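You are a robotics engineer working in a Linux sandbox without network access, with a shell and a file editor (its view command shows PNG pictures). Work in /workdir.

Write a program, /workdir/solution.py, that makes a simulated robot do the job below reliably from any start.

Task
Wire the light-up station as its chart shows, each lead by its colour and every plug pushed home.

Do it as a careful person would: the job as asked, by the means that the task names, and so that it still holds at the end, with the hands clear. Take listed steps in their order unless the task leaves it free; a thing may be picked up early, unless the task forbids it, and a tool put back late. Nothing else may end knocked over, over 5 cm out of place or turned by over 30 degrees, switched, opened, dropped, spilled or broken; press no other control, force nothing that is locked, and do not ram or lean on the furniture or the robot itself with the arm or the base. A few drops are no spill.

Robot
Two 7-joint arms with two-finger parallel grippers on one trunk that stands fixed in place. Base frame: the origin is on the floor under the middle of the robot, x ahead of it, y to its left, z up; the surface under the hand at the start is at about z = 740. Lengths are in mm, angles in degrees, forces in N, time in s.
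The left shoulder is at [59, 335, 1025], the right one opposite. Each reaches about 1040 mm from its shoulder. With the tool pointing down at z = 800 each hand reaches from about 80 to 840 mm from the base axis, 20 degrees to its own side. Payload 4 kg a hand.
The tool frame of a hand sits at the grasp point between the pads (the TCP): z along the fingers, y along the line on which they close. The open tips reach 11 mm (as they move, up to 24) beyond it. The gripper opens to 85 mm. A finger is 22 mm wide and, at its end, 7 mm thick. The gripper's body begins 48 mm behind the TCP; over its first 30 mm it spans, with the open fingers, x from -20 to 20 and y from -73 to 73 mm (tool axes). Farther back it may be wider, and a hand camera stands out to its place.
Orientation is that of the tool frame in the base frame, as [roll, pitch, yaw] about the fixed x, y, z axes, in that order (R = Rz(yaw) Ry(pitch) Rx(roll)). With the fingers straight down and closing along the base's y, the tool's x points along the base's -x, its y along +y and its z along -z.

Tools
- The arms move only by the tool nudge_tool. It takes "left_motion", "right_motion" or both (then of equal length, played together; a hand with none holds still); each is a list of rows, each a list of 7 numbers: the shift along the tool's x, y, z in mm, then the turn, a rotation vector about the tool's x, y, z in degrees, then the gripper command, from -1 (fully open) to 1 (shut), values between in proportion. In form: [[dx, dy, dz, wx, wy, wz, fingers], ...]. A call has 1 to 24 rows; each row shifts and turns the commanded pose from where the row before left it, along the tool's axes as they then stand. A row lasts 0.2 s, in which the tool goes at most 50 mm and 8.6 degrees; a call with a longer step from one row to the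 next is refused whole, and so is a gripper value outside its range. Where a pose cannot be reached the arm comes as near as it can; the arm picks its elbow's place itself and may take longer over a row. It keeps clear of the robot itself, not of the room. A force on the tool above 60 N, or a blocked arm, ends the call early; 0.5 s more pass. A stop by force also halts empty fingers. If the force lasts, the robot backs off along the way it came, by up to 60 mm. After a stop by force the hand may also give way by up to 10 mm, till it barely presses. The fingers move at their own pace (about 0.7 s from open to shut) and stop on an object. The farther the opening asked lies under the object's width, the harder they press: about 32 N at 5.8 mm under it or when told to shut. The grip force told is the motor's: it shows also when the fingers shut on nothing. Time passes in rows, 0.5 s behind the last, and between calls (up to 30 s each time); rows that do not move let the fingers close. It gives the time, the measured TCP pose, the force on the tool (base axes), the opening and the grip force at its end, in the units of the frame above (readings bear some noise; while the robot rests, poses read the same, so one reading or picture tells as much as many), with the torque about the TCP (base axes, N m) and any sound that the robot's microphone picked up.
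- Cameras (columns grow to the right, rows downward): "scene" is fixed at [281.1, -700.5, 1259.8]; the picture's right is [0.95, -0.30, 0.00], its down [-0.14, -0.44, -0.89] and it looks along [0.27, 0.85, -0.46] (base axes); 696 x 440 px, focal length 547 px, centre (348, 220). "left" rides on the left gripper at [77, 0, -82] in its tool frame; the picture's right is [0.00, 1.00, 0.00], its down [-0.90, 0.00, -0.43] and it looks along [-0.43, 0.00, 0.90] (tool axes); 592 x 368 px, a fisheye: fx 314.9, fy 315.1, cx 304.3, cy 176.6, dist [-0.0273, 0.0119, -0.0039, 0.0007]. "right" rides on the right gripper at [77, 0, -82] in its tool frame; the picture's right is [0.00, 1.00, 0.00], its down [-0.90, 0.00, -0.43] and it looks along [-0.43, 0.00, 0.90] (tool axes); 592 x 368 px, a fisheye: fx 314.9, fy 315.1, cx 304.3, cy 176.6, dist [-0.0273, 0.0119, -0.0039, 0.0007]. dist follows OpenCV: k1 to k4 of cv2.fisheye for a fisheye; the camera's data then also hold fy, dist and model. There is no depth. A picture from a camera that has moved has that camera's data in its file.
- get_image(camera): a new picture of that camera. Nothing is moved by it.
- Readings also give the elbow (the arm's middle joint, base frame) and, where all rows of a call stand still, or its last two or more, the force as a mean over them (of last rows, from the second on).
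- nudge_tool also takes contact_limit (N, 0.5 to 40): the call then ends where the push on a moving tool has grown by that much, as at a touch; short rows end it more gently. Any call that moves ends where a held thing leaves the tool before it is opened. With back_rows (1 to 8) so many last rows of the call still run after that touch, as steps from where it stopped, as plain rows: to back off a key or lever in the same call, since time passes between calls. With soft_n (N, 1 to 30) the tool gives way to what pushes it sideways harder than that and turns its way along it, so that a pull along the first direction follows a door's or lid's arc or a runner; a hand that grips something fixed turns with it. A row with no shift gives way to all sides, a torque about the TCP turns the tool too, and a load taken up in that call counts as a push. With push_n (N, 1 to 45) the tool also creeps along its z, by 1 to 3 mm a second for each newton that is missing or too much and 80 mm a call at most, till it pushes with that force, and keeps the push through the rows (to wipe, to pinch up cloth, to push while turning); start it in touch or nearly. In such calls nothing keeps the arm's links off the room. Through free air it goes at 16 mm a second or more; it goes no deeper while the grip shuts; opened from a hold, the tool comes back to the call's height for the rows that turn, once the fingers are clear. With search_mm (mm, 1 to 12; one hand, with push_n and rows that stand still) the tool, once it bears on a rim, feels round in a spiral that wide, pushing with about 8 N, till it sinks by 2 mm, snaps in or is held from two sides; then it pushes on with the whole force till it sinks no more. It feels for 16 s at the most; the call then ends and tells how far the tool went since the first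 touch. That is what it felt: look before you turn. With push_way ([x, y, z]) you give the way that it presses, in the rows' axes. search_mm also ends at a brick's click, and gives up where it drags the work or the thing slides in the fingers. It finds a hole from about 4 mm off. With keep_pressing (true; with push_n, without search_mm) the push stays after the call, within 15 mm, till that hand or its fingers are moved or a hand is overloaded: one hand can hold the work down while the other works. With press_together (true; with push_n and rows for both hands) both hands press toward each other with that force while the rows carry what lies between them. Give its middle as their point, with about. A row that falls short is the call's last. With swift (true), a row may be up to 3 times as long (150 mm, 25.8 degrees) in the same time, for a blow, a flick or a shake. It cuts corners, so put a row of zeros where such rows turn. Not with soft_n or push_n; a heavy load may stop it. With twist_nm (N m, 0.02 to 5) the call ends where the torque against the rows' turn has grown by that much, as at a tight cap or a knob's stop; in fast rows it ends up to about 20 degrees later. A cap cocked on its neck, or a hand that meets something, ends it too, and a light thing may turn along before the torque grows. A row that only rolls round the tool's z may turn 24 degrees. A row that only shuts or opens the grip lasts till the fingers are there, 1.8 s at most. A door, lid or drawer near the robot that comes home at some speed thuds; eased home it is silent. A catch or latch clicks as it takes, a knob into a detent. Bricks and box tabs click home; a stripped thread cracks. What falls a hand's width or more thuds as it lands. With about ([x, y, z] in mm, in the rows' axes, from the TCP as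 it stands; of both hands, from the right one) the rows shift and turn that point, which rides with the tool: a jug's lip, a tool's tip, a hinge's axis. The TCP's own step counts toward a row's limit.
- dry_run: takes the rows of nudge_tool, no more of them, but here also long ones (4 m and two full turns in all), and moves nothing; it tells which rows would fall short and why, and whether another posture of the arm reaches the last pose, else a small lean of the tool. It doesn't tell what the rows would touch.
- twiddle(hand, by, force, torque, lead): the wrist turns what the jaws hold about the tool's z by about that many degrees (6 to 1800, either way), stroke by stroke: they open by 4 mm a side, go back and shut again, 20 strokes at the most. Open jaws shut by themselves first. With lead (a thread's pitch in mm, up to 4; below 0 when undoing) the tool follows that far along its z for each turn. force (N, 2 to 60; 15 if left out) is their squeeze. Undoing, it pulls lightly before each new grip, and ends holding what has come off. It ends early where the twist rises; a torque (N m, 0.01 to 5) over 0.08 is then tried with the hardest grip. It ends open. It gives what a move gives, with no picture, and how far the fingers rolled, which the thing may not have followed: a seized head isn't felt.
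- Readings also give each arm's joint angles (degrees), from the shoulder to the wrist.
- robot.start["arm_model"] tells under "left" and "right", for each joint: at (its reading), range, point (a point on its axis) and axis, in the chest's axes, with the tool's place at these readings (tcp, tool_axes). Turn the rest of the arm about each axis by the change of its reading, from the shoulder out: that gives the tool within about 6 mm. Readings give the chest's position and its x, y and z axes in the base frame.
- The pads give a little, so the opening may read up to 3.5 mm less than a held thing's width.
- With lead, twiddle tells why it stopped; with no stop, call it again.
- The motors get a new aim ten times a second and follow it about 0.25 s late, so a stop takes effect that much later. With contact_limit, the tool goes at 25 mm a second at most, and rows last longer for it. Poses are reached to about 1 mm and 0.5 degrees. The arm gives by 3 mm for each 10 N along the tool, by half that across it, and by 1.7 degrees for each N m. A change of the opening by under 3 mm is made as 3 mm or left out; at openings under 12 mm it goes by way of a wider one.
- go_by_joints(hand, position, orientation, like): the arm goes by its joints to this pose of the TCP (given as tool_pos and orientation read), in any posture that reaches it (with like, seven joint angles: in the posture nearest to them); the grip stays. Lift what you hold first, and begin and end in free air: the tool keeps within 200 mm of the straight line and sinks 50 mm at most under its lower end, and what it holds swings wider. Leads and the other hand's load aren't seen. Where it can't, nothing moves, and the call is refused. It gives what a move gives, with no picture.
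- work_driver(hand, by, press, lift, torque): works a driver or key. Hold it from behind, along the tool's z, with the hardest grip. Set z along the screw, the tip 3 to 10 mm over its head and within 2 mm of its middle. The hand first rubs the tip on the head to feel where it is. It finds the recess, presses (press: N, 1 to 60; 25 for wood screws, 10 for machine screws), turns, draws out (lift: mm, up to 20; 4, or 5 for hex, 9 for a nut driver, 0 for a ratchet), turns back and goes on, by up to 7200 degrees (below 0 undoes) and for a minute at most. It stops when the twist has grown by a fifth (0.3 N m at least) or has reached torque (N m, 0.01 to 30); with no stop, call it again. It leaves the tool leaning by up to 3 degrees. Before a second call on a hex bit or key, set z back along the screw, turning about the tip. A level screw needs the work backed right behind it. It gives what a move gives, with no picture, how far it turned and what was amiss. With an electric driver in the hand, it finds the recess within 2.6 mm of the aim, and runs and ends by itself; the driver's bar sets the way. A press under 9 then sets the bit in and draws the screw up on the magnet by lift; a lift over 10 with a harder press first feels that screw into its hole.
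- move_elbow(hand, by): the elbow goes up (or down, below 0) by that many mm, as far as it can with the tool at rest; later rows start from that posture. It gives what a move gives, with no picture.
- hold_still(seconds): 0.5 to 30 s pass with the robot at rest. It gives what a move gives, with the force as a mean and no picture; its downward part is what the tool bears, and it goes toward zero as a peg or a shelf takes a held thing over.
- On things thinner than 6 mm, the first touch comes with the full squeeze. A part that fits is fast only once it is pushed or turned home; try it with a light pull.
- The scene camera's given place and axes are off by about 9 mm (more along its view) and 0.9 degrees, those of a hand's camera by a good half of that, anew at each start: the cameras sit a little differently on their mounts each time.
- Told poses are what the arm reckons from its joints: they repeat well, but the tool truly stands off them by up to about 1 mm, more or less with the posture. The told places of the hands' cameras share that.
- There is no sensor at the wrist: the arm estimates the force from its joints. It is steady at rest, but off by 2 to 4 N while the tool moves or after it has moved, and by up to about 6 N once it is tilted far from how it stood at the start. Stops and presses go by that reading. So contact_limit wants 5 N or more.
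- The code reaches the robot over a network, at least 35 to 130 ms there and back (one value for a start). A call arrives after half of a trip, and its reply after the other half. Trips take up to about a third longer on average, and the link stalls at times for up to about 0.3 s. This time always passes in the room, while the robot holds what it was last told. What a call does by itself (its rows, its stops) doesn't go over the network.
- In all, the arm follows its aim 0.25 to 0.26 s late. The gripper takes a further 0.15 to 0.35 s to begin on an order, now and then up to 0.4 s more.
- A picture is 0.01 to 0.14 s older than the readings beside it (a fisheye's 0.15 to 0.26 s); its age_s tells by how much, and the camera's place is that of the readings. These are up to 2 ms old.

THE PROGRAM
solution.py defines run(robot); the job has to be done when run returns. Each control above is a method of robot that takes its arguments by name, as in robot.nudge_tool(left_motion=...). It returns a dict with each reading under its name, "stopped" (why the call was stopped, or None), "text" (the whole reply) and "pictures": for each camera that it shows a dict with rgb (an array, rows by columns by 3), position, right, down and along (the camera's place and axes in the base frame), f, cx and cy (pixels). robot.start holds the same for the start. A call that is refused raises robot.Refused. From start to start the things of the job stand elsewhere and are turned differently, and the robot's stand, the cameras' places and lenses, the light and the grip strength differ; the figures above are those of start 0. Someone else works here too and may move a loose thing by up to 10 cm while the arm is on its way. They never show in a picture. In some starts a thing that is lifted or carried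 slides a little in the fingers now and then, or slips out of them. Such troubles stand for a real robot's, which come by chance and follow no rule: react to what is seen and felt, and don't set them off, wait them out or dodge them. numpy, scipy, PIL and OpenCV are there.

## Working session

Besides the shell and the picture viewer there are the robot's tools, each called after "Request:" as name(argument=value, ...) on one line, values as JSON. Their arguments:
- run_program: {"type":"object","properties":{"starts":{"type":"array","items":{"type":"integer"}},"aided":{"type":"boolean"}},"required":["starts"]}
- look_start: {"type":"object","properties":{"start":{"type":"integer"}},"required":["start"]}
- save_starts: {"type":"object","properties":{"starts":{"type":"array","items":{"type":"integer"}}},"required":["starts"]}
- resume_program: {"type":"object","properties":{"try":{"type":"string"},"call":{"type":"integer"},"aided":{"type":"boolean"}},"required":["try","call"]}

Start 0 reads:
time_s: 0.0
left_tool_pos: [435.7, 147.2, 1064.0]
left_orientation: [180.0, 0.1, -180.0]
left_wrist_force: [0.0, 0.0, 0.0]
left_wrist_torque: [0.0, 0.0, 0.0]
left_opening: 85.2
left_finger_force: 0.0
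left_joint angles: [-8.5, 21.7, -50.0, 84.4, 16.7, 81.6, 138.1]
left_elbow: [208.2, 359.9, 1417.9]
right_tool_pos: [510.7, -186.3, 1009.9]
right_orientation: [-180.0, 0.0, -180.0]
right_wrist_force: [0.0, 0.0, 0.0]
right_wrist_torque: [0.0, 0.0, 0.0]
right_opening: 85.2
right_finger_force: 0.0
right_joint angles: [-12.1, 32.3, -50.0, 81.3, 24.7, 77.8, 141.3]
right_elbow: [274.0, -383.8, 1383.2]
chest position: [-0.1, -0.1, 1024.9]
chest axes: [[1.0, 0.0, 0.0], [0.0, 1.0, 0.0], [0.0, 0.0, 1.0]]
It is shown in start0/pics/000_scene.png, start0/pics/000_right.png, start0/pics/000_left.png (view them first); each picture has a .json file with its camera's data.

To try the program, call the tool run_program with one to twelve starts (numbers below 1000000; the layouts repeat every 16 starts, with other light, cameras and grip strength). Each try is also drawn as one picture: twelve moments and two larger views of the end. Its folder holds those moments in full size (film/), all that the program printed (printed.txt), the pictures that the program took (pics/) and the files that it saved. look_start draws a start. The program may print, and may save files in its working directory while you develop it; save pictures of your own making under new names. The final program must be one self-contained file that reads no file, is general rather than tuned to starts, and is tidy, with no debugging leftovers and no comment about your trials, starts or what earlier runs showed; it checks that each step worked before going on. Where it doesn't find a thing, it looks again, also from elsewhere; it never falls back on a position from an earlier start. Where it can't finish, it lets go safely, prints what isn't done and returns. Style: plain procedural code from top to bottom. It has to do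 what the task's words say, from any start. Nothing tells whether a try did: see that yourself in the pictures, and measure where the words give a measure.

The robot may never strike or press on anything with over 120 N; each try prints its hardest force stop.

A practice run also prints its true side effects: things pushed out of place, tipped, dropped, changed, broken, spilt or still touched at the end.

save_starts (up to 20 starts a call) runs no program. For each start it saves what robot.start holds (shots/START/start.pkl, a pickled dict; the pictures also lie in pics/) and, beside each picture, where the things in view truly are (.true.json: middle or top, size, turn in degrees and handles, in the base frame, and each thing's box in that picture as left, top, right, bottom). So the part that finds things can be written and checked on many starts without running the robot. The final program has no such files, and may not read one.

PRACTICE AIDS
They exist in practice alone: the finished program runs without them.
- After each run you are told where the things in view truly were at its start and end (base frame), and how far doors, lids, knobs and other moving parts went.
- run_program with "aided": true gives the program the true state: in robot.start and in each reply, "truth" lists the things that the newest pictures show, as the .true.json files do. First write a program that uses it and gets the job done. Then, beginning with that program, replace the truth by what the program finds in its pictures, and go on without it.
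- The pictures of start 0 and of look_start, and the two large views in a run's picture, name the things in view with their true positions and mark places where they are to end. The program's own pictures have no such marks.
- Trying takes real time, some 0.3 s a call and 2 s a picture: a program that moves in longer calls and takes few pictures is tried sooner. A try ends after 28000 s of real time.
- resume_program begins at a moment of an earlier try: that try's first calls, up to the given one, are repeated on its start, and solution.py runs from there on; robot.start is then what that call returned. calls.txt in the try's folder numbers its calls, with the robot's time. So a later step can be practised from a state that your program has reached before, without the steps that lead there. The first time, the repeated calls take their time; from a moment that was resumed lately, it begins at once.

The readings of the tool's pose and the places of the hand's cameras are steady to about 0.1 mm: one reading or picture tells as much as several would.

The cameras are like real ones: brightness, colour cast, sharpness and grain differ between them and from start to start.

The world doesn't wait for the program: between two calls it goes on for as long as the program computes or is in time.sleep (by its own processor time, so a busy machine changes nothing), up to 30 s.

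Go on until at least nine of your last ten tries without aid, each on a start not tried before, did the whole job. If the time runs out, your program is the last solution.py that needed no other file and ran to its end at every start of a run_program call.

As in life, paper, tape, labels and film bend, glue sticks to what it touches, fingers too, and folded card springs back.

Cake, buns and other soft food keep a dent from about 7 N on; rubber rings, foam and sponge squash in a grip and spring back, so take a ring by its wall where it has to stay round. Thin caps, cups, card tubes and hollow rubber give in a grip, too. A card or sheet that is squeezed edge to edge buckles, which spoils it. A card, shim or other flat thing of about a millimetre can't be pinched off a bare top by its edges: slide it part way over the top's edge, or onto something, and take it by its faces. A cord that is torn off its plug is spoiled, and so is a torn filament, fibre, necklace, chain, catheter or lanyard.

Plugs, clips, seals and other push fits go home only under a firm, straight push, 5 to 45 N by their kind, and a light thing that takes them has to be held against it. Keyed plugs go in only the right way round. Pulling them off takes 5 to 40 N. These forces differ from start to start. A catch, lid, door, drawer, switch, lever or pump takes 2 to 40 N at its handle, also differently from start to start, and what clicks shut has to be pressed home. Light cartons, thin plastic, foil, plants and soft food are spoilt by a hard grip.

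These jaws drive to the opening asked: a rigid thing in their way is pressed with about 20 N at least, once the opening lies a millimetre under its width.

```bash
cd /workdir; ls -laR . | head -50; for f in start0/pics/*.json; do echo $f; cat $f; echo; done; nproc; free -g; python3 -c "import cv2, scipy, numpy; print(cv2.__version__, scipy.__version__, numpy.__version__)"
```

```text
.:
total 16
drwxr-xr-x  4 agent agent 4096 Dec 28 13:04 .
drwxr-xr-x 22 root  root  4096 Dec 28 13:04 ..
drwxr-xr-x  2 agent agent 4096 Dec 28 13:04 pics
drwxr-xr-x  3 agent agent 4096 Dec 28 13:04 start0

./pics:
total 8
drwxr-xr-x 2 agent agent 4096 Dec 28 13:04 .
drwxr-xr-x 4 agent agent 4096 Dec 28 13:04 ..

./start0:
total 12
drwxr-xr-x 3 agent agent 4096 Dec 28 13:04 .
drwxr-xr-x 4 agent agent 4096 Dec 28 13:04 ..
drwxr-xr-x 2 agent agent 4096 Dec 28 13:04 pics

./start0/pics:
total 1028
drwxr-xr-x 2 agent agent   4096 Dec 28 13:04 .
drwxr-xr-x 3 agent agent   4096 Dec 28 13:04 ..
-rw-r--r-- 1 agent agent    269 Jan  1  1970 000_left.json
-rw-r--r-- 1 agent agent 272482 Jan  1  1970 000_left.png
-rw-r--r-- 1 agent agent    273 Jan  1  1970 000_right.json
-rw-r--r-- 1 agent agent 302948 Jan  1  1970 000_right.png
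-rw-r--r-- 1 agent agent    195 Jan  1  1970 000_scene.json
-rw-r--r-- 1 agent agent 453413 Jan  1  1970 000_scene.png
start0/pics/000_left.json
{"position": [358.4, 147.2, 1145.1], "right": [0.0008, 1.0, -0.0021], "down": [0.9024, 0.0001, 0.431], "along": [0.431, -0.0023, -0.9024], "f": 314.9, "cx": 304.3, "cy": 176.6, "fy": 315.1, "dist": [-0.0273, 0.0119, -0.0039, 0.0007], "model": "fisheye", "age_s": 0.216}
start0/pics/000_right.json
{"position": [434.5, -185.7, 1091.7], "right": [0.0017, 1.0, -0.0021], "down": [0.9026, -0.0005, 0.4304], "along": [0.4304, -0.0025, -0.9026], "f": 314.9, "cx": 304.3, "cy": 176.6, "fy": 315.1, "dist": [-0.0273, 0.0119, -0.0039, 0.0007], "model": "fisheye", "age_s": 0.192}
start0/pics/000_scene.json
{"position": [281.1, -700.5, 1259.8], "right": [0.9529, -0.3034, 0.0], "down": [-0.1396, -0.4383, -0.8879], "along": [0.2694, 0.8461, -0.46], "f": 547.1, "cx": 348.0, "cy": 220.0, "age_s": 0.097}
2
               total        used        free      shared  buff/cache   available
Mem:               3           0           3           0           0           3
Swap:              0           0           0
4.12.0 1.16.1 2.3.5
```

View /workdir/start0/pics/000_scene.png

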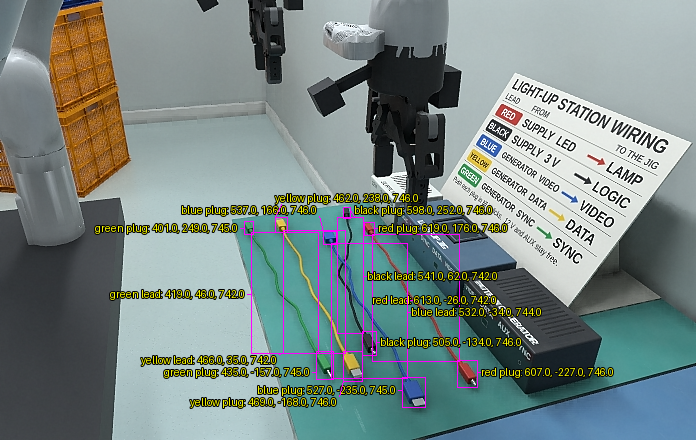

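View /workdir/start0/pics/000_right.png

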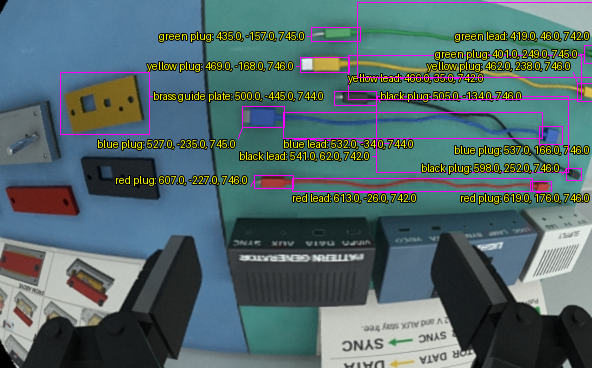

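View /workdir/start0/pics/000_left.png

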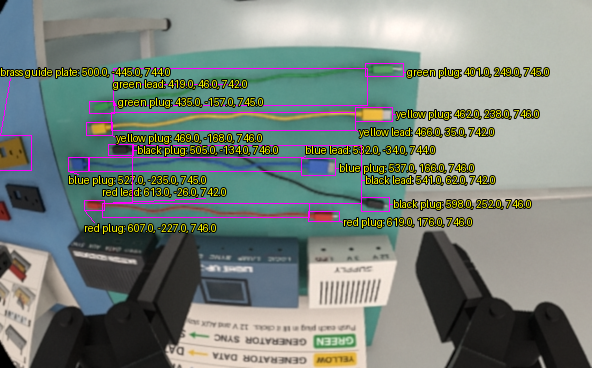

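Request:
save_starts(starts=[0,1,2,3,4,5,6,7,8,9,10,11,12,13,14,15])

```text
shots/0: start.pkl, pics/000_scene.true.json, pics/000_right.true.json, pics/000_left.true.json
shots/1: start.pkl, pics/000_scene.true.json, pics/000_right.true.json, pics/000_left.true.json
shots/2: start.pkl, pics/000_scene.true.json, pics/000_right.true.json, pics/000_left.true.json
shots/3: start.pkl, pics/000_scene.true.json, pics/000_right.true.json, pics/000_left.true.json
shots/4: start.pkl, pics/000_scene.true.json, pics/000_right.true.json, pics/000_left.true.json
shots/5: start.pkl, pics/000_scene.true.json, pics/000_right.true.json, pics/000_left.true.json
shots/6: start.pkl, pics/000_scene.true.json, pics/000_right.true.json, pics/000_left.true.json
shots/7: start.pkl, pics/000_scene.true.json, pics/000_right.true.json, pics/000_left.true.json
shots/8: start.pkl, pics/000_scene.true.json, pics/000_right.true.json, pics/000_left.true.json
shots/9: start.pkl, pics/000_scene.true.json, pics/000_right.true.json, pics/000_left.true.json
shots/10: start.pkl, pics/000_scene.true.json, pics/000_right.true.json, pics/000_left.true.json
shots/11: start.pkl, pics/000_scene.true.json, pics/000_right.true.json, pics/000_left.true.json
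shots/12: start.pkl, pics/000_scene.true.json, pics/000_right.true.json, pics/000_left.true.json
shots/13: start.pkl, pics/000_scene.true.json, pics/000_right.true.json, pics/000_left.true.json
shots/14: start.pkl, pics/000_scene.true.json, pics/000_right.true.json, pics/000_left.true.json
shots/15: start.pkl, pics/000_scene.true.json, pics/000_right.true.json, pics/000_left.true.json
```

```bash
cd /workdir; ls -R shots/0; cat shots/0/pics/*.true.json; python3 -c "
import pickle
d=pickle.load(open('shots/0/start.pkl','rb'))
for k,v in d.items():
    if k=='pictures':
        for c,p in v.items(): print(c,{a:(b if a!='rgb' else b.shape) for a,b in p.items()})
    else: print(k,v)
"
```

```text
shots/0:
pics
start.pkl

shots/0/pics:
000_left.json
000_left.png
000_left.true.json
000_right.json
000_right.png
000_right.true.json
000_scene.json
000_scene.png
000_scene.true.json
{"time_s": 0.0, "things": [{"name": "red lead", "centre": [613.0, -26.0, 742.0], "corners": [[607.0, -206.0, 746.0], [607.0, -206.0, 746.0], [618.0, 154.0, 746.0], [618.0, 154.0, 746.0]], "top_z": 746.0, "box": [102, 203, 309, 217]}, {"name": "red plug", "centre": [619.0, 176.0, 746.0], "size": [12.0, 12.0, 46.0], "yaw": -2.0, "tilt": 90, "foot_top_z": [740.0, 752.0], "box": [308, 211, 339, 221]}, {"name": "red plug", "centre": [607.0, -227.0, 746.0], "size": [12.0, 12.0, 46.0], "yaw": 178.0, "tilt": 90, "foot_top_z": [740.0, 752.0], "box": [84, 200, 104, 210]}, {"name": "blue lead", "centre": [532.0, -34.0, 744.0], "corners": [[536.0, 145.0, 746.0], [528.0, -214.0, 745.0], [528.0, -214.0, 745.0], [536.0, 145.0, 746.0]], "top_z": 746.0, "box": [88, 157, 301, 171]}, {"name": "blue plug", "centre": [537.0, 166.0, 746.0], "size": [20.0, 11.0, 46.0], "yaw": -4.0, "tilt": 89, "foot_top_z": [740.0, 751.0],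 "box": [301, 158, 335, 175]}, {"name": "blue plug", "centre": [527.0, -235.0, 745.0], "size": [20.0, 11.0, 46.0], "yaw": 176.0, "tilt": 90, "foot_top_z": [740.0, 751.0], "box": [68, 157, 89, 171]}, {"name": "black lead", "centre": [541.0, 62.0, 742.0], "corners": [[506.0, -113.0, 746.0], [506.0, -113.0, 746.0], [594.0, 232.0, 746.0], [594.0, 232.0, 746.0]], "top_z": 746.0, "box": [132, 145, 361, 203]}, {"name": "black plug", "centre": [598.0, 252.0, 746.0], "size": [12.0, 12.0, 46.0], "yaw": -13.0, "tilt": 90, "foot_top_z": [740.0, 752.0], "box": [361, 197, 389, 211]}, {"name": "black plug", "centre": [505.0, -134.0, 746.0], "size": [12.0, 12.0, 46.0], "yaw": 179.0, "tilt": 90, "foot_top_z": [740.0, 752.0], "box": [108, 144, 133, 155]}, {"name": "yellow lead", "centre": [466.0, 35.0, 742.0], "corners": [[462.0, 215.0, 746.0], [468.0, -145.0, 746.0], [468.0, -145.0, 746.0], [462.0, 215.0, 746.0]], "top_z": 746.0, "box": [111, 112, 355, 130]}, {"name": "yellow plug", "centre": [462.0, 238.0, 746.0], "size": [15.0, 12.0, 50.0], "yaw": 1.0, "tilt": 90, "foot_top_z": [740.0, 752.0], "box": [355, 107, 392, 121]}, {"name": "yellow plug", "centre": [469.0, -168.0, 746.0], "size": [15.0, 12.0, 50.0], "yaw": -179.0, "tilt": 90, "foot_top_z": [740.0, 752.0], "box": [86, 122, 112, 135]}, {"name": "green lead", "centre": [419.0, 46.0, 742.0], "corners": [[403.0, 225.0, 745.0], [433.0, -133.0, 745.0], [433.0, -133.0, 745.0], [403.0, 225.0, 745.0]], "top_z": 745.0, "box": [113, 68, 367, 105]}, {"name": "green plug", "centre": [401.0, 249.0, 745.0], "size": [11.0, 11.0, 51.0], "yaw": 5.0, "tilt": 90, "foot_top_z": [740.0, 751.0], "box": [365, 63, 403, 76]}, {"name": "green plug", "centre": [435.0, -157.0, 745.0], "size": [11.0, 11.0, 51.0], "yaw": -175.0, "tilt": 90, "foot_top_z": [740.0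, 751.0], "box": [89, 101, 114, 113]}, {"name": "brass guide plate", "centre": [500.0, -445.0, 744.0], "size": [120.0, 56.0, 8.0], "yaw": -86.0, "tilt": 0, "foot_top_z": [740.0, 748.0], "box": [-10, 135, 31, 170]}]}{"time_s": 0.0, "things": [{"name": "red lead", "centre": [613.0, -26.0, 742.0], "corners": [[607.0, -206.0, 746.0], [607.0, -206.0, 746.0], [618.0, 154.0, 746.0], [618.0, 154.0, 746.0]], "top_z": 746.0, "box": [292, 178, 532, 191]}, {"name": "red plug", "centre": [619.0, 176.0, 746.0], "size": [12.0, 12.0, 46.0], "yaw": -2.0, "tilt": 90, "foot_top_z": [740.0, 752.0], "box": [530, 181, 551, 191]}, {"name": "red plug", "centre": [607.0, -227.0, 746.0], "size": [12.0, 12.0, 46.0], "yaw": 178.0, "tilt": 90, "foot_top_z": [740.0, 752.0], "box": [254, 175, 293, 188]}, {"name": "blue lead", "centre": [532.0, -34.0, 744.0], "corners": [[536.0, 145.0, 746.0], [528.0, -214.0, 745.0], [528.0, -214.0, 745.0], [536.0, 145.0, 746.0]], "top_z": 746.0, "box": [283, 112, 542, 138]}, {"name": "blue plug", "centre": [537.0, 166.0, 746.0], "size": [20.0, 11.0, 46.0], "yaw": -4.0, "tilt": 89, "foot_top_z": [740.0, 751.0], "box": [539, 126, 562, 144]}, {"name": "blue plug", "centre": [527.0, -235.0, 745.0], "size": [20.0, 11.0, 46.0], "yaw": 176.0, "tilt": 90, "foot_top_z": [740.0, 751.0], "box": [242, 106, 284, 127]}, {"name": "black lead", "centre": [541.0, 62.0, 742.0], "corners": [[506.0, -113.0, 746.0], [506.0, -113.0, 746.0], [594.0, 232.0, 746.0], [594.0, 232.0, 746.0]], "top_z": 746.0, "box": [376, 96, 568, 172]}, {"name": "black plug", "centre": [598.0, 252.0, 746.0], "size": [12.0, 12.0, 46.0], "yaw": -13.0, "tilt": 90, "foot_top_z": [740.0, 752.0], "box": [566, 168, 581, 180]}, {"name": "black plug", "centre": [505.0, -134.0, 746.0], "size": [12.0, 12.0, 46.0], "yaw": 179.0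, "tilt": 90, "foot_top_z": [740.0, 752.0], "box": [334, 91, 376, 105]}, {"name": "yellow lead", "centre": [466.0, 35.0, 742.0], "corners": [[462.0, 215.0, 746.0], [468.0, -145.0, 746.0], [468.0, -145.0, 746.0], [462.0, 215.0, 746.0]], "top_z": 746.0, "box": [348, 55, 581, 99]}, {"name": "yellow plug", "centre": [462.0, 238.0, 746.0], "size": [15.0, 12.0, 50.0], "yaw": 1.0, "tilt": 90, "foot_top_z": [740.0, 752.0], "box": [577, 83, 599, 101]}, {"name": "yellow plug", "centre": [469.0, -168.0, 746.0], "size": [15.0, 12.0, 50.0], "yaw": -179.0, "tilt": 90, "foot_top_z": [740.0, 752.0], "box": [300, 57, 349, 72]}, {"name": "green lead", "centre": [419.0, 46.0, 742.0], "corners": [[403.0, 225.0, 745.0], [433.0, -133.0, 745.0], [433.0, -133.0, 745.0], [403.0, 225.0, 745.0]], "top_z": 745.0, "box": [357, 2, 593, 77]}, {"name": "green plug", "centre": [401.0, 249.0, 745.0], "size": [11.0, 11.0, 51.0], "yaw": 5.0, "tilt": 90, "foot_top_z": [740.0, 751.0], "box": [584, 45, 606, 63]}, {"name": "green plug", "centre": [435.0, -157.0, 745.0], "size": [11.0, 11.0, 51.0], "yaw": -175.0, "tilt": 90, "foot_top_z": [740.0, 751.0], "box": [311, 27, 360, 41]}, {"name": "brass guide plate", "centre": [500.0, -445.0, 744.0], "size": [120.0, 56.0, 8.0], "yaw": -86.0, "tilt": 0, "foot_top_z": [740.0, 748.0], "box": [60, 72, 149, 134]}]}{"time_s": 0.0, "things": [{"name": "red lead", "centre": [613.0, -26.0, 742.0], "corners": [[607.0, -206.0, 746.0], [607.0, -206.0, 746.0], [618.0, 154.0, 746.0], [618.0, 154.0, 746.0]], "top_z": 746.0, "box": [372, 234, 459, 361]}, {"name": "red plug", "centre": [619.0, 176.0, 746.0], "size": [12.0, 12.0, 46.0], "yaw": -2.0, "tilt": 90, "foot_top_z": [740.0, 752.0], "box": [364, 222, 374, 235]}, {"name": "red plug", "centre": [607.0, -227.0, 746.0], "size": [12.0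, 12.0, 46.0], "yaw": 178.0, "tilt": 90, "foot_top_z": [740.0, 752.0], "box": [457, 360, 477, 387]}, {"name": "blue lead", "centre": [532.0, -34.0, 744.0], "corners": [[536.0, 145.0, 746.0], [528.0, -214.0, 745.0], [528.0, -214.0, 745.0], [536.0, 145.0, 746.0]], "top_z": 746.0, "box": [331, 243, 407, 378]}, {"name": "blue plug", "centre": [537.0, 166.0, 746.0], "size": [20.0, 11.0, 46.0], "yaw": -4.0, "tilt": 89, "foot_top_z": [740.0, 751.0], "box": [323, 231, 336, 244]}, {"name": "blue plug", "centre": [527.0, -235.0, 745.0], "size": [20.0, 11.0, 46.0], "yaw": 176.0, "tilt": 90, "foot_top_z": [740.0, 751.0], "box": [402, 377, 425, 407]}, {"name": "black lead", "centre": [541.0, 62.0, 742.0], "corners": [[506.0, -113.0, 746.0], [506.0, -113.0, 746.0], [594.0, 232.0, 746.0], [594.0, 232.0, 746.0]], "top_z": 746.0, "box": [337, 217, 363, 333]}, {"name": "black plug", "centre": [598.0, 252.0, 746.0], "size": [12.0, 12.0, 46.0], "yaw": -13.0, "tilt": 90, "foot_top_z": [740.0, 752.0], "box": [343, 207, 350, 218]}, {"name": "black plug", "centre": [505.0, -134.0, 746.0], "size": [12.0, 12.0, 46.0], "yaw": 179.0, "tilt": 90, "foot_top_z": [740.0, 752.0], "box": [362, 331, 376, 355]}, {"name": "yellow lead", "centre": [466.0, 35.0, 742.0], "corners": [[462.0, 215.0, 746.0], [468.0, -145.0, 746.0], [468.0, -145.0, 746.0], [462.0, 215.0, 746.0]], "top_z": 746.0, "box": [283, 230, 345, 353]}, {"name": "yellow plug", "centre": [462.0, 238.0, 746.0], "size": [15.0, 12.0, 50.0], "yaw": 1.0, "tilt": 90, "foot_top_z": [740.0, 752.0], "box": [275, 217, 287, 232]}, {"name": "yellow plug", "centre": [469.0, -168.0, 746.0], "size": [15.0, 12.0, 50.0], "yaw": -179.0, "tilt": 90, "foot_top_z": [740.0, 752.0], "box": [343, 351, 362, 381]}, {"name": "green lead", "centre": [419.0, 46.0, 742.0],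 "corners": [[403.0, 225.0, 745.0], [433.0, -133.0, 745.0], [433.0, -133.0, 745.0], [403.0, 225.0, 745.0]], "top_z": 745.0, "box": [251, 232, 318, 353]}, {"name": "green plug", "centre": [401.0, 249.0, 745.0], "size": [11.0, 11.0, 51.0], "yaw": 5.0, "tilt": 90, "foot_top_z": [740.0, 751.0], "box": [244, 221, 253, 234]}, {"name": "green plug", "centre": [435.0, -157.0, 745.0], "size": [11.0, 11.0, 51.0], "yaw": -175.0, "tilt": 90, "foot_top_z": [740.0, 751.0], "box": [316, 351, 333, 379]}, {"name": "brass guide plate", "centre": [500.0, -445.0, 744.0], "size": [120.0, 56.0, 8.0], "yaw": -86.0, "tilt": 0, "foot_top_z": [740.0, 748.0]}]}stopped None
text time_s: 0.0
left_tool_pos: [435.7, 147.2, 1064.0]
left_orientation: [180.0, 0.1, -180.0]
left_wrist_force: [0.0, 0.0, 0.0]
left_wrist_torque: [0.0, 0.0, 0.0]
left_opening: 85.2
left_finger_force: 0.0
left_joint angles: [-8.5, 21.7, -50.0, 84.4, 16.7, 81.6, 138.1]
left_elbow: [208.2, 359.9, 1417.9]
right_tool_pos: [510.7, -186.3, 1009.9]
right_orientation: [-180.0, 0.0, -180.0]
right_wrist_force: [0.0, 0.0, 0.0]
right_wrist_torque: [0.0, 0.0, 0.0]
right_opening: 85.2
right_finger_force: 0.0
right_joint angles: [-12.1, 32.3, -50.0, 81.3, 24.7, 77.8, 141.3]
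right_elbow: [274.0, -383.8, 1383.2]
chest position: [-0.1, -0.1, 1024.9]
chest axes: [[1.0, 0.0, 0.0], [0.0, 1.0, 0.0], [0.0, 0.0, 1.0]]
time_s 0.0
left_tool_pos [435.7, 147.2, 1064.0]
left_orientation [180.0, 0.1, -180.0]
left_wrist_force [0.0, 0.0, 0.0]
left_wrist_torque [0.0, 0.0, 0.0]
left_opening 85.2
left_finger_force 0.0
left_joint angles [-8.5, 21.7, -50.0, 84.4, 16.7, 81.6, 138.1]
left_elbow [208.2, 359.9, 1417.9]
right_tool_pos [510.7, -186.3, 1009.9]
right_orientation [-180.0, 0.0, -180.0]
right_wrist_force [0.0, 0.0, 0.0]
right_wrist_torque [0.0, 0.0, 0.0]
right_opening 85.2
right_finger_force 0.0
right_joint angles [-12.1, 32.3, -50.0, 81.3, 24.7, 77.8, 141.3]
right_elbow [274.0, -383.8, 1383.2]
chest position [-0.1, -0.1, 1024.9]
chest axes [[1.0, 0.0, 0.0], [0.0, 1.0, 0.0], [0.0, 0.0, 1.0]]
scene {'position': array([ 281.1, -700.5, 1259.8]), 'right': array([ 0.9529, -0.3034,  0.    ]), 'down': array([-0.1396, -0.4383, -0.8879]), 'along': array([ 0.2694,  0.8461, -0.46  ]), 'f': 547.1, 'cx': 348.0, 'cy': 220.0, 'age_s': 0.097, 'rgb': (440, 696, 3)}
right {'position': array([ 434.5, -185.7, 1091.7]), 'right': array([ 0.0017,  1.    , -0.0021]), 'down': array([ 9.026e-01, -5.000e-04,  4.304e-01]), 'along': array([ 0.4304, -0.0025, -0.9026]), 'f': 314.9, 'cx': 304.3, 'cy': 176.6, 'fy': 315.1, 'dist': array([-0.0273,  0.0119, -0.0039,  0.0007]), 'model': 'fisheye', 'age_s': 0.192, 'rgb': (368, 592, 3)}
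left {'position': array([ 358.4,  147.2, 1145.1]), 'right': array([ 8.0e-04,  1.0e+00, -2.1e-03]), 'down': array([9.024e-01, 1.000e-04, 4.310e-01]), 'along': array([ 0.431 , -0.0023, -0.9024]), 'f': 314.9, 'cx': 304.3, 'cy': 176.6, 'fy': 315.1, 'dist': array([-0.0273,  0.0119, -0.0039,  0.0007]), 'model': 'fisheye', 'age_s': 0.216, 'rgb': (368, 592, 3)}
arm_model {'left': {'at': [-8.51, 21.67, -50.0, 84.43, 16.67, 81.56, 138.1], 'range': [[-175.0, 175.0], [-126.0, 126.0], [-175.0, 175.0], [2.0, 145.0], [-175.0, 175.0], [-117.0, 117.0], [-175.0, 175.0]], 'point': [[60.0, 330.0, -128.4], [59.2, 335.3, 0.0], [135.1, 353.1, 195.5], [208.1, 359.9, 392.8], [357.6, 217.4, 364.2], [435.5, 147.3, 348.7], [435.6, 147.2, 181.2]], 'axis': [[0.0, 0.0, -1.0], [-0.1479, 0.989, 0.0], [0.3653, 0.0546, 0.9293], [0.609, 0.741, -0.2829], [0.7362, -0.6608, -0.1462], [0.6681, 0.7441, 0.0009], [0.0011, 0.0002, -1.0]], 'slides': [False, False, False, False, False, False, False], 'tcp': [435.7, 147.2, 39.2], 'tool_axes': [[-1.0, 0.0003, -0.0011], [0.0003, 1.0, 0.0002], [0.0011, 0.0002, -1.0]]}, 'right': {'at': [-12.08, 32.28, -49.98, 81.3, 24.74, 77.75, 141.27], 'range': [[-175.0, 175.0], [-126.0, 126.0], [-175.0, 175.0], [2.0, 145.0], [-175.0, 175.0], [-117.0, 117.0], [-175.0, 175.0]], 'point': [[60.0, -330.0, -128.4], [58.9, -335.3, 0.0], [167.4, -365.0, 177.9], [274.1, -383.6, 358.3], [430.0, -251.4, 316.8], [510.7, -186.6, 294.4], [510.6, -186.4, 127.0]], 'axis': [[0.0, 0.0, 1.0], [0.2092, 0.9779, 0.0], [-0.5223, 0.1118, -0.8454], [-0.4985, 0.7643, 0.409], [-0.7629, -0.6109, 0.2116], [-0.625, 0.7806, 0.0001], [-0.0004, -0.0004, 1.0]], 'slides': [False, False, False, False, False, False, False], 'tcp': [510.7, -186.3, -15.1], 'tool_axes': [[-1.0, 0.0009, -0.0004], [0.0009, 1.0, 0.0004], [0.0004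, 0.0004, -1.0]]}}
```

```bash
cd /workdir; mkdir -p v; cat > mont.py <<'E'
import sys, cv2, numpy as np
def mont(files,out,cols=2,scale=1.0,crop=None,labels=None):
    ims=[]
    for i,f in enumerate(files):
        im=cv2.imread(f) if isinstance(f,str) else f.copy()
        if crop: im=im[crop[1]:crop[3],crop[0]:crop[2]]
        if scale!=1: im=cv2.resize(im,None,fx=scale,fy=scale,interpolation=cv2.INTER_CUBIC if scale>1 else cv2.INTER_AREA)
        lab=labels[i] if labels else (f[-28:] if isinstance(f,str) else str(i))
        cv2.putText(im,lab,(3,12),0,0.4,(0,0,255),1)
        ims.append(im)
    h=max(i.shape[0] for i in ims); w=max(i.shape[1] for i in ims)
    rows=(len(ims)+cols-1)//cols
    M=np.zeros((rows*h,cols*w,3),np.uint8)
    for i,im in enumerate(ims): M[i//cols*h:i//cols*h+im.shape[0],i%cols*w:i%cols*w+im.shape[1]]=im
    cv2.imwrite(out,M)
if __name__=='__main__':
    mont(sys.argv[4:],sys.argv[1],int(sys.argv[2]),float(sys.argv[3]))
E
python3 mont.py v/a.png 3 0.95 shots/{0,1,2,3,4,5,6,7}/pics/000_scene.png; python3 mont.py v/b.png 3 0.95 shots/{8,9,10,11,12,13,14,15}/pics/000_scene.png
```

```text
(no output)
```

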